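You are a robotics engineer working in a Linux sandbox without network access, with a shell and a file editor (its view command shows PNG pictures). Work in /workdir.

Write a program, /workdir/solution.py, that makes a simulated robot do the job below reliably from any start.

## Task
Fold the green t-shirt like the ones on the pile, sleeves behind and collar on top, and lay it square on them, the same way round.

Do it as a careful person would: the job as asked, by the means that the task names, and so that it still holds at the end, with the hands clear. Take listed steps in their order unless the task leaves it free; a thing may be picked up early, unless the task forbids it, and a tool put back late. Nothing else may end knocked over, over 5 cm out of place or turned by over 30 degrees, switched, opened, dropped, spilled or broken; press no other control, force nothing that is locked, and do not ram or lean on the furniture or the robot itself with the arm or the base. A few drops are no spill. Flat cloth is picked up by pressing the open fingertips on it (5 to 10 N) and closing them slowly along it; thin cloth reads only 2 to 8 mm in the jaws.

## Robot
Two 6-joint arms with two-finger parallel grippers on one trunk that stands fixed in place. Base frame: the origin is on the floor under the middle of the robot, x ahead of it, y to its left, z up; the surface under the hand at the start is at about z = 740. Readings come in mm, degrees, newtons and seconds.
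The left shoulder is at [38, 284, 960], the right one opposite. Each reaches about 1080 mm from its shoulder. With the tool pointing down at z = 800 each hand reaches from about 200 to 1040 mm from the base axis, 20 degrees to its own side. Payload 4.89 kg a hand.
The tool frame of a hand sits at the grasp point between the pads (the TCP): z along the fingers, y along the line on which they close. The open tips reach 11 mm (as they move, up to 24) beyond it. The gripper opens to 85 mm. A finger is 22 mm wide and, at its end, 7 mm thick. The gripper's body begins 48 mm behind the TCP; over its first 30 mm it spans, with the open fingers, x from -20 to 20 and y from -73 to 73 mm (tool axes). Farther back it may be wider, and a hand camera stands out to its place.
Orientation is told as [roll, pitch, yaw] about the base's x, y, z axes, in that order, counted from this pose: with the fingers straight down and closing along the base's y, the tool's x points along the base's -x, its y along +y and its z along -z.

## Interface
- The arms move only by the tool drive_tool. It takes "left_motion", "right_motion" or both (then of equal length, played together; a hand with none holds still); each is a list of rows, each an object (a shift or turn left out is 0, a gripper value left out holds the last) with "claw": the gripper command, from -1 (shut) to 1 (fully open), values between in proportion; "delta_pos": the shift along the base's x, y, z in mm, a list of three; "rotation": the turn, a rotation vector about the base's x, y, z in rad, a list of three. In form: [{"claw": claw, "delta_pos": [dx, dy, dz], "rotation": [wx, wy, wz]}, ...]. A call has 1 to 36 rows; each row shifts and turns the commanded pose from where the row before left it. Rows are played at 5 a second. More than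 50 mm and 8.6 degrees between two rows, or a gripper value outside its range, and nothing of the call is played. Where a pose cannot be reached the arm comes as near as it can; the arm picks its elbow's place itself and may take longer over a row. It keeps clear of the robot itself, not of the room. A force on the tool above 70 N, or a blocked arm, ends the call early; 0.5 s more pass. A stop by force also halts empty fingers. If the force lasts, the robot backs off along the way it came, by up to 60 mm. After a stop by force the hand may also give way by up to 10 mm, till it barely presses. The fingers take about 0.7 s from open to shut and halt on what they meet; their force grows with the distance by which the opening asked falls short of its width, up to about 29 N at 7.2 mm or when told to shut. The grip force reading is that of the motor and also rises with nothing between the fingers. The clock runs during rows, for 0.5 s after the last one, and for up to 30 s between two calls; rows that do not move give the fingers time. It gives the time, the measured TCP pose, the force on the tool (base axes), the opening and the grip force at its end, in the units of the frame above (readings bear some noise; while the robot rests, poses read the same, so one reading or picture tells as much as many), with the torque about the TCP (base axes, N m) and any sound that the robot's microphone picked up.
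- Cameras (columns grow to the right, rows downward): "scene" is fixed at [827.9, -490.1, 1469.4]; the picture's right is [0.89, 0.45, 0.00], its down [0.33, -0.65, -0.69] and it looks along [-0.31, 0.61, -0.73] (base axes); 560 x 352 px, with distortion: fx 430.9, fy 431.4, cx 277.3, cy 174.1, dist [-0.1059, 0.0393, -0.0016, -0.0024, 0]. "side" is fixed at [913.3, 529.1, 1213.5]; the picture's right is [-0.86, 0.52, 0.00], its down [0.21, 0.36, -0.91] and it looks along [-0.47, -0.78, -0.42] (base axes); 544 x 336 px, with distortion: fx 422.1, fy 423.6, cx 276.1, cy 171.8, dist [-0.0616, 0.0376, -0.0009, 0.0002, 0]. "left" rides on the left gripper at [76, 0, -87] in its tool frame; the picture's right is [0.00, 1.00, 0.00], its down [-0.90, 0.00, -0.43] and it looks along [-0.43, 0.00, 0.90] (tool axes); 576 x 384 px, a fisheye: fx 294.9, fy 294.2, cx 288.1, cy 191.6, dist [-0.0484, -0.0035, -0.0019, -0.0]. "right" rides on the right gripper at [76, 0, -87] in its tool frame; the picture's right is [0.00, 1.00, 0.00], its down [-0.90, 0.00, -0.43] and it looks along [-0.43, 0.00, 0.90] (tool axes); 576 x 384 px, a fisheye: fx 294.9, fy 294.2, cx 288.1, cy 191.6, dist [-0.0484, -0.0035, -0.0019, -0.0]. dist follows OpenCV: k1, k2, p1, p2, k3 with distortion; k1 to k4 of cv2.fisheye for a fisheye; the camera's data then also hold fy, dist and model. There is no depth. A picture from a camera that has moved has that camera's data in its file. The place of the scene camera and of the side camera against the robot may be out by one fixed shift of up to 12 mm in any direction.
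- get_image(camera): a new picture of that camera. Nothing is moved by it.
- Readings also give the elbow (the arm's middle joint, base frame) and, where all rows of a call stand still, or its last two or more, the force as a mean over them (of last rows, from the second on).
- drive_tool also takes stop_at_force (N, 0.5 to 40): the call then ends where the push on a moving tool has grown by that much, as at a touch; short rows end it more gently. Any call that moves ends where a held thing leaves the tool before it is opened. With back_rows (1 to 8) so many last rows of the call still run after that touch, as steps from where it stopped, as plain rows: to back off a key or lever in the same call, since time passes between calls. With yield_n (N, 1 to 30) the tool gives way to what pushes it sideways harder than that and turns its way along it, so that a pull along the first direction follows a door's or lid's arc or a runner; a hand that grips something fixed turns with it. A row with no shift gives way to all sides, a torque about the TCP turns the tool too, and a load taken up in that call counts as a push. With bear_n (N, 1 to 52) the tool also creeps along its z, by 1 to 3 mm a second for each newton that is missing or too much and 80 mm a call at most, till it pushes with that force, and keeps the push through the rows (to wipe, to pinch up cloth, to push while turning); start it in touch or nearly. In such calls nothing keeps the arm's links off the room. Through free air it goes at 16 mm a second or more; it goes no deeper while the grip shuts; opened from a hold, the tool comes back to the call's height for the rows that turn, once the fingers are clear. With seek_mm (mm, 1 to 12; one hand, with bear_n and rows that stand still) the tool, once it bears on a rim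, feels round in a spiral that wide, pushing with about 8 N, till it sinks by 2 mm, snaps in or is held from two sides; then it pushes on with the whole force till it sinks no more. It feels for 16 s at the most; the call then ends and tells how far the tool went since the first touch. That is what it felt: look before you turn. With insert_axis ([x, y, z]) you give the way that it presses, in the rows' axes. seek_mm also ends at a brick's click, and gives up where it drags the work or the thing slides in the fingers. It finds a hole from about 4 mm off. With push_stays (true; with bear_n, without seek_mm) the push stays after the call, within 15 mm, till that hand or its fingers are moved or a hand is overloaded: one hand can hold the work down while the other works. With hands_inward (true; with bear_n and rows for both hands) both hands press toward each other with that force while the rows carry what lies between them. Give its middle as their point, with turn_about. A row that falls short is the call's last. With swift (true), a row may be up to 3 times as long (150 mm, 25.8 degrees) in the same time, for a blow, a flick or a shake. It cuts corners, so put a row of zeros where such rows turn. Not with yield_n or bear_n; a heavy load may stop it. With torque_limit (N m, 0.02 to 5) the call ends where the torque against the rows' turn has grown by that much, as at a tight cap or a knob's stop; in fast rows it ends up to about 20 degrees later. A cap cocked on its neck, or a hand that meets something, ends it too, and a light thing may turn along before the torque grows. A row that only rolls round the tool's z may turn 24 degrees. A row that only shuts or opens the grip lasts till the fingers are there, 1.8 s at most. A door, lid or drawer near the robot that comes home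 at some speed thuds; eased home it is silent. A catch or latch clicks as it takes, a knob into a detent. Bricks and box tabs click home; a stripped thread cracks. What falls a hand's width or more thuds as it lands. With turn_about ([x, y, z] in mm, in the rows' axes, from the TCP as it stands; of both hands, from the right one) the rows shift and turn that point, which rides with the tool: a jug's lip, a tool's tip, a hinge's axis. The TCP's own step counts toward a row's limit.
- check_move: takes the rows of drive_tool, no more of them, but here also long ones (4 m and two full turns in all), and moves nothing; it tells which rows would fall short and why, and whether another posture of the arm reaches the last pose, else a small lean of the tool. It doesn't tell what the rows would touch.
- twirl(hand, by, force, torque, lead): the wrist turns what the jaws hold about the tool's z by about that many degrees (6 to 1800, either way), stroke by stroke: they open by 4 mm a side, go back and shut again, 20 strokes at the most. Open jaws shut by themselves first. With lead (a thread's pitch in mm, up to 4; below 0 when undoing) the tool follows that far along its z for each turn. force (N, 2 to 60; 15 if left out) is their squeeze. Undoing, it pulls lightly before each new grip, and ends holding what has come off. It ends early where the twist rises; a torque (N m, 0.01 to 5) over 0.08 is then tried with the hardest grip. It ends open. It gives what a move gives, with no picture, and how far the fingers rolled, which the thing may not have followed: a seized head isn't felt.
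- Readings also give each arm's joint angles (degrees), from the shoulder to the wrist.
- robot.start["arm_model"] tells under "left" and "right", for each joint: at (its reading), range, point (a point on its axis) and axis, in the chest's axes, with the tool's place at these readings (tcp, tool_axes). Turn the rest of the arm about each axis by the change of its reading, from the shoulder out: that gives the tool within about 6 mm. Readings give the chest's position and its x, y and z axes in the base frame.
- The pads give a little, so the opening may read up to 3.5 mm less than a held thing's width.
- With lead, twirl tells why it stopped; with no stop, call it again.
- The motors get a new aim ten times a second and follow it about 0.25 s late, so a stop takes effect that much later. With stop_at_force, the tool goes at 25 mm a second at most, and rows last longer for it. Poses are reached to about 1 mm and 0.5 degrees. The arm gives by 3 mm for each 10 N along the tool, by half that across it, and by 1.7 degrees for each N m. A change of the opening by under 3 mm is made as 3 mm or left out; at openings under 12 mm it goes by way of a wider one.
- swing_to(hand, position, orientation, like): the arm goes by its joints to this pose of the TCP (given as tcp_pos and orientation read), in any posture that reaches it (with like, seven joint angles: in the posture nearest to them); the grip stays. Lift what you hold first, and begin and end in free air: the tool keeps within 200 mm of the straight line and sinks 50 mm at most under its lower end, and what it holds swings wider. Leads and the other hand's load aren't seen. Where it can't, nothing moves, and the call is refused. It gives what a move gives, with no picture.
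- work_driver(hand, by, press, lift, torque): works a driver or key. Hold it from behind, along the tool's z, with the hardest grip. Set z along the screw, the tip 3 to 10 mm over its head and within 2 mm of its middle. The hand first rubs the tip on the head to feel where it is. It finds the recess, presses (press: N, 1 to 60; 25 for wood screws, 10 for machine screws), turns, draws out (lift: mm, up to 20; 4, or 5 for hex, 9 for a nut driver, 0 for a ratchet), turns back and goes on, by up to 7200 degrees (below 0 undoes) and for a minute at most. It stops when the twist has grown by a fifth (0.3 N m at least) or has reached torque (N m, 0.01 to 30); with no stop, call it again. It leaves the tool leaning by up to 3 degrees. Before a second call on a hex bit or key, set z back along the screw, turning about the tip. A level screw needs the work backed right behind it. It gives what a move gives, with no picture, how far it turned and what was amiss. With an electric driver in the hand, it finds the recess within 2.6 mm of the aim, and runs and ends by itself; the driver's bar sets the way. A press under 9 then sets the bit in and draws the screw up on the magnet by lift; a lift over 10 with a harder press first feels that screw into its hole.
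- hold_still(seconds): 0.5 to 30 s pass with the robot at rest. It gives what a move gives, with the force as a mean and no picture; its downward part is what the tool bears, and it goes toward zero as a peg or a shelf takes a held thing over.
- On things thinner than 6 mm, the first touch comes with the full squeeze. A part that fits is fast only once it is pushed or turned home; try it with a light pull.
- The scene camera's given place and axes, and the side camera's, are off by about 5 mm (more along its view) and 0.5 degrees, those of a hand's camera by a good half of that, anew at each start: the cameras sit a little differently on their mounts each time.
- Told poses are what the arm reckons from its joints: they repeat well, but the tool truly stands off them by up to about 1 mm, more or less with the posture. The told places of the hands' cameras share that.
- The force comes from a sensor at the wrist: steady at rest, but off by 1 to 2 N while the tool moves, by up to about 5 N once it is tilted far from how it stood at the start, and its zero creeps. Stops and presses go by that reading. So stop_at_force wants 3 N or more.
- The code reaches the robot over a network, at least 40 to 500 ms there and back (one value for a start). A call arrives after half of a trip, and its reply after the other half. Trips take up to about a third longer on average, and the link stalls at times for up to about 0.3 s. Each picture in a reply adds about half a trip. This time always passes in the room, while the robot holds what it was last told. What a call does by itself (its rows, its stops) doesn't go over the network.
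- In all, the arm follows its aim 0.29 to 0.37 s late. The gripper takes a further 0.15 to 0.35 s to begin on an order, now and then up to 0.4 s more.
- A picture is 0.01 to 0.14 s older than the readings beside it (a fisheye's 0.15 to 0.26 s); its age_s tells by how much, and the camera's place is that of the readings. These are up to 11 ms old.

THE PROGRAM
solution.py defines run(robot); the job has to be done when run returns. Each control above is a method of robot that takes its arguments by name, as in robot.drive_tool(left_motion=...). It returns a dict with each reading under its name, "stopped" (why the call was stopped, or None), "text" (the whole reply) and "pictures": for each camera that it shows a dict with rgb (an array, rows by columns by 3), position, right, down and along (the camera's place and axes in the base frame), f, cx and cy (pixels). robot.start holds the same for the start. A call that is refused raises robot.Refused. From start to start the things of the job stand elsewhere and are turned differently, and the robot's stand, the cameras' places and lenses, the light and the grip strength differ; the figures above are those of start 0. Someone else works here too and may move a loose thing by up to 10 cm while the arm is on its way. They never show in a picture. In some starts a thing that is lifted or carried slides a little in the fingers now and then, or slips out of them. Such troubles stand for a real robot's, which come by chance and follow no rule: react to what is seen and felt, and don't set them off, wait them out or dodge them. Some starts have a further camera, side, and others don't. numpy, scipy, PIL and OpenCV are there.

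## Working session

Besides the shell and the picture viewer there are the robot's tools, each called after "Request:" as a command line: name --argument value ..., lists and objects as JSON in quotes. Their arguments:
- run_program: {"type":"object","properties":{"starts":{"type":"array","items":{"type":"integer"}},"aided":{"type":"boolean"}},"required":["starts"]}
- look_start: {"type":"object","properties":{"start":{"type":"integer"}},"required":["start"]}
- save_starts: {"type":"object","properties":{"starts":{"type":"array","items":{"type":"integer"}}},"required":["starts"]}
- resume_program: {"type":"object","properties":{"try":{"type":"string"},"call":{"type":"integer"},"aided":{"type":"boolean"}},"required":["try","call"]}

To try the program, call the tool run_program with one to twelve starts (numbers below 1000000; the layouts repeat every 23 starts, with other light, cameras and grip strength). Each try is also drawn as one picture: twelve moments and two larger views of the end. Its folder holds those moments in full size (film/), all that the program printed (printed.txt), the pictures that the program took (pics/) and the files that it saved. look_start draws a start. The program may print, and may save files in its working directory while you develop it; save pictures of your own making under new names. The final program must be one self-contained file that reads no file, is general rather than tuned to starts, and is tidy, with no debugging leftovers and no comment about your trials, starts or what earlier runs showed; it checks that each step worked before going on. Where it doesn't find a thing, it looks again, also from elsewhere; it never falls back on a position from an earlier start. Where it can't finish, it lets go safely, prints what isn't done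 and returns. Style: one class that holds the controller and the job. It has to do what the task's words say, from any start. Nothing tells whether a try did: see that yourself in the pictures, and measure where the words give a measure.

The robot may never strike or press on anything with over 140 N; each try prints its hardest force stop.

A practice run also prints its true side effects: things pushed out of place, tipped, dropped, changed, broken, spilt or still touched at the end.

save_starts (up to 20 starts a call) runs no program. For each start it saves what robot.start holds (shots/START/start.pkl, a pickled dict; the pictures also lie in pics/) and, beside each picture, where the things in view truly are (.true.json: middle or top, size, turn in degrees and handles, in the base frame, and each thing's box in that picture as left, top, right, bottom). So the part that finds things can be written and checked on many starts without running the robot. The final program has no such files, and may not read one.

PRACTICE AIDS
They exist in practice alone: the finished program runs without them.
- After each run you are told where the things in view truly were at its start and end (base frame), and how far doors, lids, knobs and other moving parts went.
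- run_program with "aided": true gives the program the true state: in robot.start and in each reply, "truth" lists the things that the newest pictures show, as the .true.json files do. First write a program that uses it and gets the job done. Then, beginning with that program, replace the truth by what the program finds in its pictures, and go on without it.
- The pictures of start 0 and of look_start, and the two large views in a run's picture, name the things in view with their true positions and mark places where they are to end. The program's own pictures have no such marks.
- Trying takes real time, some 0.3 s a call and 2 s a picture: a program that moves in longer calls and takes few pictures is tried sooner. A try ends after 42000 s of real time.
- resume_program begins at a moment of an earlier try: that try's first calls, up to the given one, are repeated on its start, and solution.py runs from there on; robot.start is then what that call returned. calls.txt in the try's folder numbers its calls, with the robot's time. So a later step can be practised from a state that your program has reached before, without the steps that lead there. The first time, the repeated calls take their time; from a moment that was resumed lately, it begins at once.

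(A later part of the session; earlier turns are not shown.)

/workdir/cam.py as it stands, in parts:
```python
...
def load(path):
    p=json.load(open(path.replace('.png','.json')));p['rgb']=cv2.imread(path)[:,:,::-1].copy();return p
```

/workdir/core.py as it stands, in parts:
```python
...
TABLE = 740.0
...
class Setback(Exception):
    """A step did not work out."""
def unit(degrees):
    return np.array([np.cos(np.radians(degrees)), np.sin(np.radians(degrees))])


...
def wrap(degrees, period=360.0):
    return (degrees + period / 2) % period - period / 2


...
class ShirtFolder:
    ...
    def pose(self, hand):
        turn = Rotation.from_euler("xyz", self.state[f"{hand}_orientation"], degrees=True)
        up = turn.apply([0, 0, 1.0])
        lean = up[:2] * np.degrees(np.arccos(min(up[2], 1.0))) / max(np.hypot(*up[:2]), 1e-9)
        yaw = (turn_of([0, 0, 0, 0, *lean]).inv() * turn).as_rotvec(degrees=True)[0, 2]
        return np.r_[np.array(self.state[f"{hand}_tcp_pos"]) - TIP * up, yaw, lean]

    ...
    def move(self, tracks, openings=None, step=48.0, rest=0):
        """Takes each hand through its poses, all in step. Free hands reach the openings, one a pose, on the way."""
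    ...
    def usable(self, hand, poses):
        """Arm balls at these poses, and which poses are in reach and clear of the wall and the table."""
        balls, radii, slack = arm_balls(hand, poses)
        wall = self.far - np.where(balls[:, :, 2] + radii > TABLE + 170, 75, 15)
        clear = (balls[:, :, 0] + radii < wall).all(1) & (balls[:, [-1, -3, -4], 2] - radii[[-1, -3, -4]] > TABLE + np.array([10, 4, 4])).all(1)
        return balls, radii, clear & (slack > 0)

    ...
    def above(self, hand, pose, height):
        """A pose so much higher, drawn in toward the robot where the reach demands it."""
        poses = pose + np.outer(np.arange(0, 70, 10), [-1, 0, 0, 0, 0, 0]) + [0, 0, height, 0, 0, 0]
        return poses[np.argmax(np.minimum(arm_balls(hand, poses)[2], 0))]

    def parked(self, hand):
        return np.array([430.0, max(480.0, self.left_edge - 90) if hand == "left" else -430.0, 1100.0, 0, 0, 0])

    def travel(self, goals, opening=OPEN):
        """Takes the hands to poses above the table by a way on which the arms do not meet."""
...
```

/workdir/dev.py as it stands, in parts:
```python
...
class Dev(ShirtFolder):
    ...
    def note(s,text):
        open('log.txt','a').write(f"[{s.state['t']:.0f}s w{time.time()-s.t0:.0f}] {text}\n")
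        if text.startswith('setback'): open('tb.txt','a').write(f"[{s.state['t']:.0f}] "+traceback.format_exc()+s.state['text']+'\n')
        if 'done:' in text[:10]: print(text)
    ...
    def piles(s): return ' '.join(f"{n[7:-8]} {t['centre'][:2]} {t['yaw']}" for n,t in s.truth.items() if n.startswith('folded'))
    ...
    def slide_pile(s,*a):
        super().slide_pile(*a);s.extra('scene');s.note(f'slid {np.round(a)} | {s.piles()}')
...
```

```bash
cd /workdir; sed -n 800,1112p core.py; cat dev.py var.py
```

```text
    def draw_out(self, hand):
        """Lays what hangs from one hand out in a line across the free part of the table."""
        here = self.pose(hand)
        end = np.array([max(self.near + 220, 560), self.work_place()[1] + 190, 90])
        stops = [(0.8 * here[:2] + 0.2 * to_base(end, -400.0), 530)] + [
            (to_base(end, -0.9 * run), z + 0.1 * run) for run, z in self.LAY[:-2] + self.LAY[-1:]]
        self.stage, self.last_lay, self.place = self.FLAT, None, to_base(end, -200.0)
        self.carry({hand: [[*place, TABLE + z, here[3] / 2, 0, 0] for place, z in stops]})
        self.let_go([hand])

    def put_down(self):
        """After a setback: lays down what is still held and frees the hands."""
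        self.gripping = [hand for hand in HANDS if self.holds(hand)]
        poses = {hand: self.pose(hand) for hand in self.gripping}
        floor = max((self.floor_at(pose[:2]) for pose in poses.values()), default=TABLE)
        height = min((pose[2] - floor for pose in poses.values()), default=0)
        if height > 110 and len(poses) == 1:
            self.travel({hand: self.parked(hand) for hand in HANDS if hand not in poses})
            self.draw_out(*poses)
        elif poses:
            if height > 30:
                self.carry({hand: [pose - [0, 0, height - 30, 0, 0, 0]] for hand, pose in poses.items()})
            self.let_go(list(poses))

    # ---- Folding

    LEAN2, OPEN2, APART, OVER, SIDE2, END2 = 45.0, 30.0, -3.0, 2.0, 22.0, 13.0
    OPEN3, INSET3, SIDE3, SHORT, LEAN3, APART3, UTMOST = 44.0, 8.0, 20.0, 7.0, 0.0, 2.0, 62.0

    def recognise(self, mask):
        """The frame of a shirt that lies smooth, collar near, and which of its sides are folded in."""
        for count in range(min(self.stage, self.STRIP), self.HEAP, -1):
            folded = (1, -1)[:count]
            frame = fit_shape(mask, self.shape(folded), range(168, 193, 3))
            limits = np.array([30, 18, 22]) + count * np.array([5, 3, 1])
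            if (self.misfits(mask, frame, folded) < limits).all() and abs(frame[2] - 180) < 15:
                return frame, folded
        return None, None

    def turn_over(self, folds, way, lean, drop, opening, height, apart=0.0):
        """Pinches places and lays each over a crease, in the direction of a unit vector.
        A fold is a place and a point on its crease. Tells whether they could be reached."""
        grips = []
        for place, crease in folds:
            held = place + way * opening / 2
            arm = (crease - held) @ way
            outward = place - np.mean([place for place, _ in folds], axis=0)
            held = held + apart * outward / max(np.linalg.norm(outward), 1)
            track = [[*place, TABLE, 0, 0, 0]]
            for part, rise in ((0.25, 0.45), (0.8, 0.8), (1.3, 0.65), (1.75, 0.3)):
                track.append([*(held + way * arm * part), TABLE + max(rise * arm, 4) + drop * part / 2, 0, *(way * lean * part / 2)])
            track.append([*(held + way * (2 * arm - 8)), TABLE + drop, 0, *(way * lean)])
            grips.append((heading(way), track))
        plan = self.plan_grips([(0, dict(zip(order, grips))) for order in itertools.permutations(HANDS, len(grips))])
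        if plan is None:
            return False
        self.pinch(plan, {hand: way for hand in plan}, opening, height)
        self.lift_along(plan, 5, 32)
        self.let_go(list(plan))
        return True

    def through_collar(self, mask, frame):
        """The frame turned about the hem's middle so that it runs through the middle of the collar."""
        points = points_along(self.shape())
        points = points[(points[:, 0] > 1.25 * self.width) & (np.abs(points[:, 1]) < 0.3 * self.width)]
        depth, turns = depth_of(mask), np.arange(-3.5, 3.6, 0.25)
        errors = [sample(depth, to_base(frame + [0, 0, turn], *points.T)).std() for turn in turns]
        return frame + [0, 0, turns[np.argmin(errors)]]

    def fold_side(self, mask, frame, side):
        """Folds one side with its sleeve onto the shirt's back."""
        line = to_frame(frame, outline_of(mask))
        hem = np.median(line[(np.abs(line[:, 1] - side * 90) < 30) & (line[:, 0] < 100), 0])
        edge = line[(np.abs(line[:, 0] - hem - 33) < 12) & (line[:, 1] * side > 0)]
        sleeve = line[line[:, 0] > 0.95 * self.width]
        reach = (sleeve[:, 1] * side).max()
        outer = sleeve[sleeve[:, 1] * side > reach - 25].mean(0)
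        half = self.pile_size[1] / 2 - 4
        folds = [(self.inside(mask, to_base(frame, outer[0], outer[1] - side * 8), 16), to_base(frame, 0.0, side * half)),
                 (to_base(frame, hem + 28.0, np.median(edge[:, 1]) - side * 16), to_base(frame, 0.0, side * (half - 6)))]
        manner = {"way": -side * unit(frame[2] + 90), "lean": 40.0, "drop": 16.0, "opening": 26.0, "height": 4.0}
        if not (self.turn_over(folds, **manner) or all(self.turn_over([fold], **manner) for fold in folds)):
            raise Setback("the fold is out of reach")

    def loose_end(self, mask, frame):
        """A fold that takes in the worst of what sticks out beside the creases, and its direction; or None."""
        line = to_frame(frame, outline_of(mask))
        middle = np.mean([np.median(line[side * line[:, 1] > 50, 1]) for side in (1, -1)])
        beyond = np.abs(line[:, 1] - middle) - self.pile_size[1] / 2
        if beyond.max() < 10:
            return None
        along, across = line[np.argmax(beyond)]
        side = np.sign(across)
        along = np.clip(along, line[:, 0].min() + 16, line[:, 0].max() - 16)
        place = to_base(frame, along, across - side * 5)
        crease = to_base(frame, along, middle + side * (self.pile_size[1] / 2 - 24 + 0.2 * beyond.max()))
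        return [(place, crease)], -side * unit(frame[2] + 90)

    def fold_half(self, mask, frame):
        """Folds the hem's half onto the collar's."""
        line = to_frame(frame, outline_of(mask))
        crease = to_base(frame, line[:, 0].max() - self.pile_size[0] - self.OVER)
        end = line[line[:, 0] < line[:, 0].min() + 90]
        places = []
        for side in (1, -1):
            across = side * (np.percentile(side * end[:, 1], 85) - self.SIDE2)
            places.append(to_base(frame, end[np.abs(end[:, 1] - across) < 8, 0].min() + self.END2, across))
        manner = {"way": unit(frame[2]), "lean": self.LEAN2, "drop": 26.0, "opening": self.OPEN2, "height": 8.0, "apart": self.APART}
        if not (self.turn_over([(place, crease) for place in places], **manner)
                or self.turn_over([(np.mean(places, axis=0), crease)], **manner)):
            raise Setback("the fold is out of reach")
        self.place = crease + unit(frame[2]) * self.pile_size[0] / 2

    # ---- Stacking

    def slide_pile(self, side, distance, lean):
        """Pushes the pile along its axes by its lowest shirt, with the right hand's open fingertips.
        The side is the heading of the push in the pile's frame."""
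        way = unit(self.pile[2] + side)
        touch = self.pile[:2] - way * (self.pile_size[side // 90 % 2] / 2 + 16)
        for yaw in sorted(wrap(self.pile[2] + side + np.array([0, 180])), key=abs):
            before, after = (np.array([*(touch + way * (run + 0.2 * lean)), TABLE - 5 + 0.07 * lean, yaw, *(-way * lean)])
                             for run in (-35, distance))
            if self.usable("right", [before, after])[2].all():
                self.travel({"left": self.parked("left"), "right": self.above("right", before, 110)})
                self.move({"right": [before + [0, 0, 25, 0, 0, 0]]})
                self.move({"right": [before, after]}, step=14, rest=1)
                clear = after - [*(30 * way), 0, 0, 0, 0]
                self.move({"right": [clear, self.above("right", clear, 110)]}, step=30)
                self.pile[:2] += distance * way
                return
        raise Setback("the pile is out of reach")

    def bring_pile_in_reach(self):
        """Finds the pile anew, and slides it a little toward the left hand if that cannot reach across it."""
        def in_reach(shift, lean):
            corner = to_base(self.pile, self.pile_size[0] / 2 + 16, self.pile_size[1] / 2 - 15) + shift
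            return arm_balls("left", [*corner, self.pile_top + 230, self.pile[2] - 90, *(lean * unit(135))])[2] > 0

        def will_do(runs):
            shift = to_base(self.pile, -runs[0], runs[1]) - self.pile[:2]
            corners = corners_of(self.pile, self.pile_size) + shift
            return in_reach(shift, 50) and corners[:, 0].min() > self.near + 20 and corners[:, 1].max() < self.place[1] - 125

        slides = sorted(itertools.product([0, *range(30, 220, 10)], repeat=2), key=lambda runs: sum(runs) + 40 * all(runs))
        for _ in range(4):
            self.find_pile(self.pile[:2])
            if in_reach(0, self.UTMOST):
                return
            if self.pile_home is None:
                self.pile_home = self.pile[:2].copy()
            for side, distance in zip((180, 90), next(filter(will_do, slides), ())):
                if distance:
                    self.slide_pile(side, distance, 0)
        raise Setback("the pile is out of reach")

    def restore_pile(self):
        """Slides the pile back to where it stood, if it was moved."""
        def seen():
            self.look_at_pile(self.pile[:2])
            measure = greenness if self.stage == self.STACKED else redness
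            return GRID[hull_of(largest(blend(self.pictures, self.pile_top + 10, measure)[0] > 0.5))].mean(0)

        if self.pile_home is None:
            return
        offset = self.pile[:2] - seen()
        for _ in range(4):
            missing = to_frame(self.pile, self.pile_home)
            if np.abs(missing).max() < 18:
                self.pile_home = None
                return
            self.slide_pile(90 * (round(heading(missing) / 90) % 4), np.abs(missing).max(), 28)
            self.pile[:2] = seen() + offset
        raise Setback("the pile is not back in its place")

    def lay_on_pile(self, frame, size):
        """Hangs the folded shirt from the corners of its fold and lays it on the pile, collar end first.
        One that lies collar near is turned face up by this."""
        opening, top = self.OPEN3, self.pile_top
        bite = self.INSET3 + opening / 2
        length, fold, turn = size[0] - bite, -size[0] / 2, wrap(self.pile[2] - frame[2], 180)
        grips = {}
        for hand in HANDS:
            across = SIDE[hand] * (size[1] / 2 - self.SIDE3)
            now = across * np.sign(unit(frame[2])[0])
            place = to_base(frame, fold + self.INSET3, now)
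            track = [[*place, self.floor_at(place), 0, 0, 0],
                     [*to_base(frame, fold + bite + 30, now), self.floor_at(frame[:2]) + 90, 0, 0, 0],
                     [*to_base(frame, fold + bite + 110, now), top + length + 50, 0, 0, 0]]
            for run, z, part in ((length + 15, length + 35, 0), (length + 15, length - 10, 0), (0.7 * length, 0.55 * length, 0.3),
                                 (0.35 * length, 0.25 * length, 0.7), (15, 20, 1), (0, 14, 1)):
                track.append([*to_base(self.pile, fold + bite - self.SHORT + run, across + SIDE[hand] * self.APART3), top + z,
                              turn, *(part * self.LEAN3 * unit(self.pile[2]))])
            grips[hand] = frame[2], track
        plan = self.plan_grips([(0, grips)])
        if plan is None:
            raise Setback("the pile is out of reach")
        self.pinch(plan, {hand: unit(frame[2]) for hand in plan}, opening, 16, least=2.2)
        self.lift_along(plan, 2, 26)
        self.move({hand: track[3:4] for hand, track in plan.items()}, step=26, rest=3)
        self.check_grips()
        self.stage, self.place = self.STACKED, self.pile[:2].copy()
        self.move({hand: track[4:] for hand, track in plan.items()}, step=26, rest=1)
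        self.let_go(HANDS, 32.0)

    def faults(self, mask, height):
        """How far the shirt on the pile is from neat in several ways, each as a part of what may be."""
        frame, size = box_of(hull_of(mask), self.pile[2])
        line = to_frame(frame, outline_of(mask))
        size[1] = sum(np.median(side * line[(side * line[:, 1] > 0) & (np.abs(line[:, 0]) < 0.35 * size[0]), 1]) for side in (1, -1))
        wanted = self.pile_size + 8
        corners = to_frame(self.pile, corners_of(frame, size))
        edges = np.array([corners[:2, 0].mean(), -corners[2:, 0].mean(), corners[::3, 1].mean(), -corners[1:3, 1].mean()])
        red = (blend(self.pictures, self.pile_top - 10, redness)[0] > 0.5) & (depth_of(mask) > -150)
        red = cv2.morphologyEx(red.astype(np.uint8), cv2.MORPH_OPEN, np.ones((3, 3))) > 0
        shown = GRID[self.print_on(mask, height + 12)]
        return frame, size, {
            "its edges are off the pile's": np.abs(edges - np.repeat(wanted, 2) / 2).max() / 25,
            "it lies askew": abs(frame[2] - self.pile[2]) / 10,
            "its size is off": np.abs(size - wanted).max() / 25,
            "it is not square": (1 - area_of(mask) / size.prod()) / 0.2,
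            "a corner is missing": -sample(depth_of(mask), corners_of(frame, size)).min() / 45,
            "something sticks out": (np.abs(line) - size / 2).max() / 15,
            "its front is not in the middle on top": abs(to_frame(frame, shown)[:, 1].mean()) / 25 if len(shown) > 200 else 2.0,
            "the pile has shifted": (np.abs(to_frame(self.pile, GRID[red])) - wanted / 2).max(initial=0) / 20}

    def check_stack(self):
        """Looks at the shirt on the pile, and lays it anew or takes it off if it is not neat and there is time.
        Gives what is wrong with it if it is to stay, else None."""
        height = self.pile_top + 14
        self.look_at_pile(self.pile[:2])
        mask = self.cloth(height)
        if area_of(mask) < 1.5e4 or np.linalg.norm(GRID[mask].mean(0) - self.pile[:2]) > 170:
            self.stage = self.FLAT
            return None
        frame, size, faults = self.faults(mask, height)
        wrong = [fault for fault, part in faults.items() if part > (0.85 if self.state["t"] < 450 else 1.0)]
        if not wrong or self.state["t"] > self.LAST_START:
            return wrong
        self.note("on the pile, but " + " and ".join(wrong))
        self.touch_ups += 1
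        if self.touch_ups == 1 and set(wrong) <= set(list(faults)[:4]) and np.abs(size - self.pile_size).max() < 35:
            self.lay_on_pile(frame, np.maximum(size, self.pile_size * [1, 0]))
        else:
            necks = [self.inside(mask, to_base(frame, size[0] / 2, side * 0.15 * self.width), 12) for side in (-1, 1)]
            self.drag_away(mask, necks, 8)
            self.find_pile(self.pile[:2])
        return None

    # ---- The job

    def advance(self):
        """Looks at the shirt on the table and takes the step that it needs next."""
        if self.stage == self.PACKET:
            self.bring_pile_in_reach()
        mask = self.find_shirt()
        if self.stage == self.PACKET:
            frame, size = box_of(hull_of(mask), 180.0)
            if np.abs(size - self.pile_size).max() < 35 and abs(frame[2] - 180) < 20:
                self.note("laying it on the pile")
                self.touch_ups = 0
                self.lay_on_pile(frame, size)
                return
        face_up = self.stage != self.HEAP and area_of(self.print_on(mask, TABLE + 3)) > 600
        frame, folded = (None, None) if face_up else self.recognise(mask)
        loose = self.loose_end(mask, frame) if folded == (1, -1) else None
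        if frame is None or (loose and self.touch_ups > 2):
            self.note("spreading the shirt")
            self.spread(mask, face_up)
        elif loose:
            self.note("tucking in")
            self.stage, self.touch_ups = self.STRIP, self.touch_ups + 1
            self.turn_over(*loose, lean=40.0, drop=20.0, opening=22.0, height=6.0)
        else:
            self.stage = len(folded) + 1
            self.note(f"fold {self.stage} of 3")
            if self.stage == self.PACKET:
                self.fold_half(mask, frame)
            else:
                self.fold_side(mask, frame if folded else self.through_collar(mask, frame), -1 if folded else 1)

    def attempt(self, step):
        """Takes a step. If it fails, puts down what is held, or at last just lets go. Tells whether it worked."""
        for action in (step, self.put_down, self.put_down, lambda: self.let_go(HANDS, 40.0)):
            try:
                action()
                return action is step
            except (Setback, self.robot.Refused, ValueError, IndexError, TypeError, cv2.error) as setback:
                self.note(f"setback: {setback}")
        return False

    def step(self):
        if self.place is None:
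            self.survey()
        elif self.stage == self.STACKED:
            self.wrong = self.check_stack()
        else:
            self.advance()

    def run(self):
        failures = 0
        while self.wrong is None and failures < 6 and self.state["t"] < self.LAST_STEP:
            failures = 0 if self.attempt(self.step) else failures + 1
        restored = self.attempt(self.restore_pile) or self.attempt(self.restore_pile)
        self.attempt(lambda: self.travel({hand: self.parked(hand) for hand in HANDS}))
        undone = ["the shirt is not folded and on the pile"] if self.wrong is None else self.wrong
        undone += [] if restored else ["the pile is not back in its place"]
        self.note("not done: " + "; ".join(undone) if undone else "done: the shirt lies folded on the pile")


def run(robot):
    ShirtFolder(robot).run()


import time, json, traceback, os
class Dev(ShirtFolder):
    REDO=0;RELAY=0;SECOND={};MODE=''
    def __init__(s, robot):
        super().__init__(robot); s.t0=time.time(); s.k=0; s.truth={t['name']:t for t in robot.start.get('truth',[])};s.stacks=0
        s.__dict__.update(VAR.get('all',{}));v=VAR.get(os.getcwd().split('start')[-1].split('/')[-1].rstrip('abcdefghijklmnopqrstuvwxyz').split('x')[0],{});s.note('VAR %s'%v);s.__dict__.update(v)
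    def note(s,text):
        open('log.txt','a').write(f"[{s.state['t']:.0f}s w{time.time()-s.t0:.0f}] {text}\n")
        if text.startswith('setback'): open('tb.txt','a').write(f"[{s.state['t']:.0f}] "+traceback.format_exc()+s.state['text']+'\n')
        if 'done:' in text[:10]: print(text)
    def snap(s,hand):
        r=s.robot.get_image(camera=hand)
        for t in r.get('truth',[]) or []: s.truth[t['name']]=t
        return {**r['pictures'][hand],'opening':s.state[f'{hand}_finger_gap']}
    def extra(s,*cams):
        for c in cams:
            if c in s.robot.start['pictures']:
                for t in s.robot.get_image(camera=c).get('truth',[]) or []: s.truth[t['name']]=t
    def dump(s,tag,mask,pts=(),h=TABLE+3):
        views=[top_view(p,h) for p in s.pictures];w=sum(t for _,t in views)
        im=(sum(c*t[...,None] for c,t in views)/np.maximum(w,1e-12)[...,None]).astype('u1')
        s.k+=1;g=s.truth.get('green t-shirt',{})
        np.savez_compressed(f'v{s.k:02d}_{tag}.npz',im=im,mask=mask,pts=np.array(pts),truth=json.dumps(s.truth),table=[s.near,s.far,s.left_edge],pile=np.r_[s.pile,s.pile_size,s.pile_top],t=s.state['t'])
        s.note(f"view {s.k} {tag} area {mask.sum()*4/1e3:.0f} top {g.get('top_z')} open {g.get('lies_open')}")
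    def piles(s): return ' '.join(f"{n[7:-8]} {t['centre'][:2]} {t['yaw']}" for n,t in s.truth.items() if n.startswith('folded'))
    def find_pile(s,c):
        super().find_pile(c);s.note(f'pile {s.pile.round()} {s.pile_size.round()} top {s.pile_top:.0f} table {s.near:.0f} {s.far:.0f} {s.left_edge:.0f} | {s.piles()}')
    def slide_pile(s,*a):
        super().slide_pile(*a);s.extra('scene');s.note(f'slid {np.round(a)} | {s.piles()}')
    def find_shirt(s):
        m=super().find_shirt();s.seen=m;return m
    def recognise(s,mask):
        f,fo=super().recognise(mask)
        if f is not None: s.dump(('flat','side','strip')[len(fo)],mask,to_base(f,*s.shape(fo).T),TABLE+s.VIEWS[s.stage][2]);s.note(f'fit {f.round()} mis {s.misfits(mask,f,fo).round()}')
        elif s.stage>=0:
            fo=(1,-1)[:s.stage];g=fit_shape(mask,s.shape(fo),range(168,193,3));s.note(f'nofit stage {s.stage} {g.round()} mis {s.misfits(mask,g,fo).round()}')
        return f,fo
    def pick_grips(s,mask):
        p,hem=super().pick_grips(mask);s.dump('u',mask,p,TABLE+s.VIEWS[s.stage][2]);s.note(f'hem {hem} chord {np.linalg.norm(p[0]-p[1]):.0f}');return p,hem
    def spread(s,*a):
        super().spread(*a);s.note(f'lay {s.last_lay} face_up {a[1]}')
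    def pinch(s,plan,*a,**k):
        s.note('plan '+str({h:np.array(t)[[0,len(t)//2,-1]].round().astype(int).tolist() for h,t in plan.items()}))
        super().pinch(plan,*a,**k);s.note('pinched '+' '.join(f"{h[0]} {s.state[h+'_finger_gap']} z{s.pose(h)[2]:.0f}" for h in plan))
    def let_go(s,hands,*a,**k):
        s.note('let go '+' '.join(f"{h[0]} {s.state[h+'_finger_gap']}" for h in hands)+f' {k or ""}')
        if s.stage>=3: s.extra('scene','side')
        super().let_go(hands,*a,**k)
    def check_grips(s):
        super().check_grips()
        if s.stage>=3 and s.pose('right')[2]>950 and s.pose('right')[1]<s.pile[1]: s.extra('scene','side')
    def lay_on_pile(s,f,size):
        if s.stage==3: s.dump('packet',s.seen,corners_of(f,size),TABLE+16)
        s.note(f'packet {f.round()} {size.round()}');super().lay_on_pile(f,size)
    def faults(s,mask,h):
        f,size,F=super().faults(mask,h);s.extra('scene','side');s.dump('done',mask,corners_of(s.pile,s.pile_size+10),h);s.stacks+=1
        s.note(f'final off {to_frame(s.pile,f[:2]).round()} turn {f[2]-s.pile[2]:.1f} size {size.round()} faults {np.round(list(F.values()),2)} | {s.piles()}')
        if s.RELAY and max(F.values())<.85: s.RELAY=0;F[list(F)[0]]=1.1;s.note('FORCED relay')
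        elif s.REDO and max(F.values())<.85: s.REDO=0;F[list(F)[5]]=1.1;s.note('FORCED redo')
        return f,size,F
    def drag_away(s,*a):
        if s.stage==4: s.REDO=0;s.__dict__.update(s.SECOND)
        s.note('drag away');super().drag_away(*a)
    def step(s):
        if s.MODE=='push' and s.place is not None:
            s.place=s.work_place();s.bring_pile_in_reach();s.wrong=[];return
        super().step()
def run(robot):
    d=Dev(robot)
    try: d.run()
    except Exception as e:
        d.note(traceback.format_exc()+d.state['text']);print('EXC',str(e)[:100])
    d.extra('scene','side');d.note('end '+d.piles())

VAR={'all':{'MODE':'push'}}
```

```bash
cd /workdir; python3 - <<'E'
s=open('core.py').read()
old=s[s.index("    def slide_pile(self, side, distance, lean):"):s.index("    def bring_pile_in_reach")]
new='''    def slide_pile(self, side, distance, leans):
        """Pushes the pile along its axes by its lowest shirt, with the right hand's open fingertips.
        The side is the heading of the push in the pile's frame. The hand leans back by the first lean that it can."""
        way = unit(self.pile[2] + side)
        touch = self.pile[:2] - way * (self.pile_size[side // 90 % 2] / 2 + 16)
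        for lean, yaw in itertools.product(leans, sorted(wrap(self.pile[2] + side + np.array([0, 180])), key=abs)):
            before, after = (np.array([*(touch + way * (run + 0.2 * lean)), TABLE - 5 + 0.07 * lean, yaw, *(-way * lean)])
                             for run in (-28, distance))
            if self.usable("right", [before, after, before + [0, 0, 110, 0, 0, 0]])[2].all():
                self.travel({"left": self.parked("left"), "right": self.above("right", before, 110)})
                self.move({"right": [before + [0, 0, 25, 0, 0, 0]]})
                self.move({"right": [before, after]}, step=14, rest=1)
                clear = after - [*(30 * way), 0, 0, 0, 0]
                self.move({"right": [clear, self.above("right", clear, 110)]}, step=30)
                self.pile[:2] += distance * way
                return
        raise Setback("the pile is out of reach")

'''
s=s.replace(old,new)
s=s.replace("self.slide_pile(side, distance, 0)","self.slide_pile(side, distance, [0])")
s=s.replace("np.abs(missing).max(), 28)","np.abs(missing).max(), [28, 22, 16, 8, 0])")
open('core.py','w').write(s)
d=open('dev.py').read()
d=d.replace("s.note(f'slid {np.round(a)} | {s.piles()}')","s.note(f'slid {np.round(a[:2])} {s.pose(\"right\").round()} | {s.piles()}')")
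open('dev.py','w').write(d)
E
cat mockall.sh; cat mock.py | head -120; python3 -c "
import json
S=json.load(open('tmp/stands.json'))
for k,v in (S.items() if isinstance(S,dict) else enumerate(S)): print(k,v)
" | cut -c1-200
```

```text
#!/bin/bash
# mockall.sh layouts... : runs the mock on two cores
printf '%s\n' "$@" | OMP_NUM_THREADS=1 OPENBLAS_NUM_THREADS=1 xargs -P 2 -n 1 python3 /workdir/mock.py 2>&1
import sys,json,pickle,os,time,importlib.util,numpy as np,cv2
from scipy.spatial.transform import Rotation as Rot
spec=importlib.util.spec_from_file_location('sol','/workdir/solution.py');S=importlib.util.module_from_spec(spec);spec.loader.exec_module(S)
ST=json.load(open('/workdir/tmp/stands.json'))
HALF=S.ShirtFolder.HALF*304
def full(h): return np.vstack([h,(h*[1,-1])[::-1]])
class Refused(Exception): pass
class Mock:
    Refused=Refused
    def __init__(s,n,flip=False):
        s.S=dict(ST[str(n)]);s.S['pile']=np.array(s.S['pile'],float);s.slip=-1;s.grabs=0;s.home=s.S['pile'].copy();s.stopped=None;s.start=pickle.load(open(f'/workdir/shots/{n}/start.pkl','rb'));s.st={k:v for k,v in s.start.items() if k!='pictures'}
        s.p={h:np.array(s.st[h+'_tcp_pos']) for h in S.HANDS};s.R={h:Rot.identity() for h in S.HANDS};s.gap={h:85.2 for h in S.HANDS}
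        s.t=0;s.stage=0;s.c=np.array(s.S['heap']);a=np.linspace(0,6.28,20);s.poly=S.to_base(np.r_[s.c,-55.],np.cos(a)*130,np.sin(a)*85);s.hem=[s.c,s.c]
        s.start['truth']=s.truth();s.flip=flip;s.minroom=999;s.minslack=999;s.calls=0
        cam=s.start['pictures']['left'];r,c=np.indices((384,576));u=(c-cam['cx'])/cam['f'];v=(r-cam['cy'])/cam['fy'];d=np.hypot(u,v)+1e-9;t=d.copy()
        for _ in range(8): t=d/np.polyval([*cam['dist'][3::-1],1],t*t)
        t=np.minimum(t,1.5);s.rays=np.dstack([u/d*np.sin(t),v/d*np.sin(t),np.cos(t)]);s.cam=cam;s.white=False;s.cz=742
    def truth(s):
        return [dict(name='folded red t-shirt',centre=[*s.S['pile'].round().tolist(),771],yaw=0),dict(name='green t-shirt',own_corners=[[*s.hem[0],741],[*s.hem[1],741],[0,0,0],[0,0,0]])]
    def reply(s):
        o=dict(t=s.t,stopped=s.stopped,text='',pictures={},truth=s.truth())
        d=np.linalg.norm(s.p['left']-s.p['right']);T=max(0,d-272)*.2*(s.gap['left']<5 and s.gap['right']<5 and s.stage<2)
        for h in S.HANDS:
            o[h+'_tcp_pos']=s.p[h].round(1).tolist();o[h+'_orientation']=s.R[h].as_euler('xyz',degrees=True).round(1).tolist();o[h+'_finger_gap']=s.gap[h]
            o[h+'_wrist_force']=(-S.SIDE[h]*T*(s.p['left']-s.p['right'])/d).tolist();o[h+'_grasp_force']=0
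        return o
    def pose(s,h):
        f=S.ShirtFolder.__new__(S.ShirtFolder);f.state=s.reply();return S.ShirtFolder.pose(f,h)
    def drive_tool(s,left_motion=None,right_motion=None,**kw):
        M={h:m for h,m in(('left',left_motion),('right',right_motion)) if m};n={len(m) for m in M.values()};assert len(n)==1;n=n.pop();assert 1<=n<=36
        json.dumps([M,kw]);s.calls+=1;rel=[];s.stopped=None
        if 'bear_n' in kw: s.grabs+=1;s.since=0
        for i in range(n):
            for h,m in M.items():
                dp=np.array(m[i].get('delta_pos',[0,0,0]),float);dr=np.array(m[i].get('rotation',[0,0,0]),float)
                assert np.linalg.norm(dp)<=50 and np.degrees(np.linalg.norm(dr))<=8.6,(dp,dr)
                s.p[h]=s.p[h]+dp;s.R[h]=Rot.from_rotvec(dr)*s.R[h]
                if 'claw' in m[i]:
                    g=(m[i]['claw']+1)*42.6;assert -1<=m[i]['claw']<=1
                    if s.gap[h]<5 and g>10 and 'bear_n' not in kw: rel.append(h)
                    s.gap[h]=max(g,3)
            q=s.pose('right')
            if s.gap['right']>80 and q[2]<750:
                P=np.r_[s.S['pile'],s.S['yaw']];u=S.to_frame(P,q[:2]);pen=np.array([114,94])+11-abs(u)
                if (pen>0).all():
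                    k=np.argmin(pen);d=-np.sign(u[k])*pen[k]*S.unit(P[2]+90*k);s.S['pile']=s.S['pile']+d
                    if s.stage==6: s.poly=s.poly+d;s.f[:2]+=d
            if 'bear_n' not in kw and s.grabs==s.slip:
                s.since+=1
                if s.since==s.at: s.gap['left']=0.;s.stopped='slip';s.slip=-1;s.lost=True;return s.reply()
            (a,r,sa),(b,_,sb)=[S.arm_balls(h,s.pose(h)) for h in S.HANDS];room=S.room_between(a,b,r)[0]
            if room<5 and room<s.minroom-3: print('   !! room',round(room),s.pose('left').round(),s.pose('right').round())
            if min(sa,sb)<-14 and min(sa,sb)<s.minslack-5: print('   !! slack',sa,sb,s.pose('left').round(),s.pose('right').round())
            s.minroom=min(s.minroom,room);s.minslack=min(s.minslack,sa[0],sb[0])
        s.t+=n*.2+.8
        if s.stage<2 and len(M)==2 and s.gap['left']<5 and s.gap['right']<5 and s.p['left'][2]<800 and 'bear_n' not in kw and not rel:
            L,R=s.pose('left')[:2],s.pose('right')[:2];m=(L+R)/2;line=S.heading(L-R)
            if abs(S.wrap(line-90))>45:
                k=1 if abs(line)>90 else -1;s.f=np.r_[S.to_base(np.r_[m,90],-330,-15*k),90+20*k];q=S.to_base(s.f,*full(HALF).T);q[:,1]=np.minimum(q[:,1],m[1]+10);s.poly=q;s.white=(k<0)!=s.flip;s.stage=0
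            else: s.f=np.r_[m+(15,0),180];s.poly=S.to_base(s.f,*full(HALF).T);s.white=False;s.stage=1
        if rel: s.released(rel)
        return s.reply()
    def released(s,hs):
        p=s.pose(hs[0])[:2]
        if getattr(s,'lost',0) and s.stage>=2 and len(hs)==2: s.lost=0;return
        if len(hs)==1 and (s.stage in(0,1,5,6)):
            s.lost=0;a=np.linspace(0,6.28,20);s.poly=S.to_base(np.r_[p-(0,210),90.],np.cos(a)*220,np.sin(a)*60);s.stage=0;s.cz=742;s.white=False;return
        if s.stage==0:
            s.stage=1
        elif s.stage==1: s.stage=2
        elif s.stage in(2,3):
            s.part=getattr(s,'part',0)+len(hs)
            if s.part>=2:
                s.part=0;q=S.to_frame(s.f,s.poly);k=np.sign(S.to_frame(s.f,p)[1]) if len(hs)==2 and 0 else (1 if s.stage==2 else -1)
                q[:,1]=k*np.minimum(k*q[:,1],90);s.poly=S.to_base(s.f,*q.T);s.stage+=1
        elif s.stage==4:
            s.part+=len(hs)
            if s.part<2 and len(hs)<2: return
            q=S.to_frame(s.f,s.poly)
            if S.to_frame(s.f,p)[0]<200: q=q[q[:,0]>100];q=np.vstack([[(203,90)],q,[(203,-90)]]);q[:,0]=406-q[:,0]
            else: q[:,0]=np.maximum(q[:,0],196)
            s.poly=S.to_base(s.f,*q.T);s.stage=5
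        elif s.stage in(5,6) and 'right' in hs:
            s.poly=S.to_base(np.r_[s.S['pile'],s.S['yaw']],*full(np.array([(-113,0),(-113,93),(90,93),(114,54),(97,28),(96,0.)])).T);s.cz=790;s.stage=6;s.white=True;s.f=np.r_[S.to_base(np.r_[s.S['pile'],s.S['yaw']],-290.),s.S['yaw']]
    def get_image(s,camera):
        s.t+=.4;o=s.reply()
        if camera not in S.HANDS: return o
        A=s.R[camera].as_matrix()@np.diag([-1,1,-1]);pos=s.p[camera]+A@[76,0,-87];ax=[A@v for v in([0,1,0],[-.9026,0,-.4305],[-.4305,0,.9026])]
        d=s.rays@np.array(ax);im=np.full((384,576,3),60,'u1')
        def paint(poly,z,col):
            k=np.where(d[...,2]<-.01,(z-pos[2])/np.minimum(d[...,2],-.01),1e5);P=pos[:2]+d[...,:2]*k[...,None]
            m=np.zeros((1400,2400),'u1');cv2.fillPoly(m,[np.round(np.c_[poly[:,1]+1200,poly[:,0]]).astype('i4')],255)
            im[cv2.remap(m,(P[...,1]+1200).astype('f4'),P[...,0].astype('f4'),cv2.INTER_LINEAR)>127]=col
        n,l=s.S['near'],s.S['left'];paint(np.array([(n,l),(n+700,l),(n+700,-1190),(n,-1190)]),740,(220,170,110))
        paint(S.to_base(np.r_[s.S['pile'],s.S['yaw']],*full(np.array([(-109,0),(-109,88),(90,88),(109,54),(97,28),(96,0.)])).T),778,(190,70,65))
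        paint(s.poly,s.cz,(70,150,90))
        if s.white: paint(S.to_base(s.f,*full(np.array([(210,0),(210,25),(260,25),(260,0.)])).T),s.cz,(240,240,240))
        o['pictures']={camera:{**s.cam,'rgb':im,'position':pos,'right':ax[0],'down':ax[1],'along':ax[2]}};return o
if __name__=='__main__':
    import shutil
    for a in sys.argv[1:]:
        D='/workdir/tmp/mock/'+a;shutil.rmtree(D,True);os.makedirs(D);os.chdir(D)
        w=a.rstrip('f').split('x');m=Mock(int(w[0])%23,a.endswith('f'));m.slip,m.at=(int(w[1]),int(w[2])) if len(w)>1 else (-1,0);t=time.time();S.run(m);print('RESULT',a,'stage',m.stage,'t',round(m.t),'calls',m.calls,'room',round(m.minroom),'slack',round(m.minslack),'pile off',(m.S['pile']-m.home).round(),'setbacks',open('log.txt').read().count('setback'),'cpu',round(time.time()-t))
0 {'near': 452, 'left': 388, 'pile': [620.0, -420.0], 'yaw': 7.0, 'heap': [764.0, -17.0]}
1 {'near': 400, 'left': 392, 'pile': [582.0, -309.0], 'yaw': -14.0, 'heap': [687.0, -9.0]}
2 {'near': 448, 'left': 300, 'pile': [764.0, -506.0], 'yaw': -15.0, 'heap': [771.0, -96.0]}
3 {'near': 496, 'left': 684, 'pile': [804.0, -118.0], 'yaw': 7.0, 'heap': [758.0, 242.0]}
4 {'near': 200, 'left': 488, 'pile': [490.0, -348.0], 'yaw': -6.0, 'heap': [498.0, 144.0]}
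5 {'near': 496, 'left': 396, 'pile': [750.0, -385.0], 'yaw': -12.0, 'heap': [801.0, -78.0]}
6 {'near': 496, 'left': 332, 'pile': [808.0, -502.0], 'yaw': 26.0, 'heap': [737.0, -37.0]}
7 {'near': 516, 'left': 412, 'pile': [722.0, -378.0], 'yaw': -11.0, 'heap': [780.0, -71.0]}
8 {'near': 500, 'left': 448, 'pile': [790.0, -412.0], 'yaw': 13.0, 'heap': [707.0, 47.0]}
9 {'near': 448, 'left': 436, 'pile': [775.0, -289.0], 'yaw': 30.0, 'heap': [761.0, 63.0]}
10 {'near': 440, 'left': 444, 'pile': [642.0, -418.0], 'yaw': 9.0, 'heap': [747.0, 74.0]}
11 {'near': 220, 'left': 488, 'pile': [373.0, -338.0], 'yaw': -13.0, 'heap': [512.0, 104.0]}
12 {'near': 500, 'left': 436, 'pile': [822.0, -339.0], 'yaw': -26.0, 'heap': [823.0, -26.0]}
13 {'near': 396, 'left': 352, 'pile': [721.0, -354.0], 'yaw': -25.0, 'heap': [746.0, -29.0]}
14 {'near': 256, 'left': 360, 'pile': [473.0, -546.0], 'yaw': 23.0, 'heap': [499.0, -75.0]}
15 {'near': 260, 'left': 344, 'pile': [488.0, -490.0], 'yaw': -27.0, 'heap': [535.0, -119.0]}
16 {'near': 396, 'left': 384, 'pile': [613.0, -367.0], 'yaw': -17.0, 'heap': [744.0, -60.0]}
17 {'near': 312, 'left': 384, 'pile': [494.0, -376.0], 'yaw': 25.0, 'heap': [615.0, -71.0]}
18 {'near': 200, 'left': 380, 'pile': [531.0, -366.0], 'yaw': 3.0, 'heap': [506.0, -83.0]}
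19 {'near': 400, 'left': 436, 'pile': [730.0, -425.0], 'yaw': 3.0, 'heap': [720.0, 63.0]}
20 {'near': 304, 'left': 788, 'pile': [590.0, 20.0], 'yaw': 15.0, 'heap': [583.0, 400.0]}
21 {'near': 216, 'left': 388, 'pile': [547.0, -320.0], 'yaw': 6.0, 'heap': [517.0, -80.0]}
22 {'near': 204, 'left': 384, 'pile': [483.0, -488.0], 'yaw': -31.0, 'heap': [481.0, -69.0]}
```

```bash
cd /workdir; echo "VAR={}" > var.py; cat core.py dev.py var.py > solution.py; time ./mockall.sh 2 0 1 4 5 7 8 9 10 11 13 14 | grep -v '^done'
```

```text
RESULT 0 stage 6 t 171 calls 60 room 15 slack 0 pile off [0. 0.] setbacks 0 cpu 19
RESULT 2 stage 6 t 230 calls 84 room 23 slack 1 pile off [ 3. -6.] setbacks 0 cpu 20
RESULT 1 stage 6 t 169 calls 60 room 23 slack 0 pile off [0. 0.] setbacks 0 cpu 14
RESULT 4 stage 6 t 165 calls 60 room 21 slack 3 pile off [0. 0.] setbacks 0 cpu 15
RESULT 5 stage 6 t 201 calls 74 room 25 slack 0 pile off [ 4. -1.] setbacks 0 cpu 26
RESULT 7 stage 6 t 199 calls 74 room 22 slack 0 pile off [ 4. -1.] setbacks 0 cpu 28
RESULT 8 stage 6 t 204 calls 74 room 23 slack 0 pile off [ 1. -6.] setbacks 0 cpu 23
RESULT 9 stage 6 t 170 calls 60 room 17 slack 1 pile off [0. 0.] setbacks 0 cpu 21
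RESULT 10 stage 6 t 170 calls 60 room 26 slack 0 pile off [0. 0.] setbacks 0 cpu 17
RESULT 11 stage 6 t 165 calls 60 room 19 slack 0 pile off [0. 0.] setbacks 0 cpu 17
RESULT 14 stage 6 t 167 calls 60 room 18 slack 4 pile off [0. 0.] setbacks 0 cpu 18
RESULT 13 stage 6 t 200 calls 74 room 26 slack 2 pile off [ 4. -2.] setbacks 0 cpu 21
real	2m3.544s
user	3m42.647s
sys	0m11.973s
```

```bash
cd /workdir; cat > var.py <<'E'
VAR={'all':{'LAST_START':0},
'139':{'LEAN3':-30},'152':{'LEAN3':-30},
'141':{'OPEN2':40,'END2':10},'153':{'OPEN2':40,'END2':10},
'149':{'OPEN3':56,'INSET3':4},'156':{'OPEN3':56,'INSET3':4},
'158':{'LEAN2':30},'160':{'LEAN2':30,'OPEN2':24}}
E
cat core.py dev.py var.py > solution.py; ./mockall.sh 139 152 141 153 149 156 158 160 144 150 | grep -v '^done'; cp solution.py tmp/sol_011.py
```

```text
RESULT 139 stage 6 t 169 calls 60 room 23 slack 0 pile off [0. 0.] setbacks 0 cpu 17
RESULT 152 stage 6 t 167 calls 60 room 18 slack 5 pile off [0. 0.] setbacks 0 cpu 21
RESULT 141 stage 6 t 170 calls 60 room 17 slack 1 pile off [0. 0.] setbacks 0 cpu 26
RESULT 153 stage 6 t 166 calls 60 room 18 slack 1 pile off [0. 0.] setbacks 0 cpu 24
RESULT 149 stage 6 t 165 calls 60 room 19 slack 2 pile off [0. 0.] setbacks 0 cpu 18
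RESULT 156 stage 6 t 166 calls 60 room 26 slack 1 pile off [0. 0.] setbacks 0 cpu 18
RESULT 160 stage 6 t 166 calls 60 room 19 slack 5 pile off [0. 0.] setbacks 0 cpu 22
RESULT 158 stage 6 t 182 calls 66 room 23 slack 1 pile off [0. 0.] setbacks 0 cpu 24
RESULT 144 stage 6 t 204 calls 74 room 23 slack -3 pile off [ 3. -6.] setbacks 0 cpu 27
RESULT 150 stage 6 t 202 calls 74 room 23 slack 0 pile off [ 4. -2.] setbacks 0 cpu 28
```

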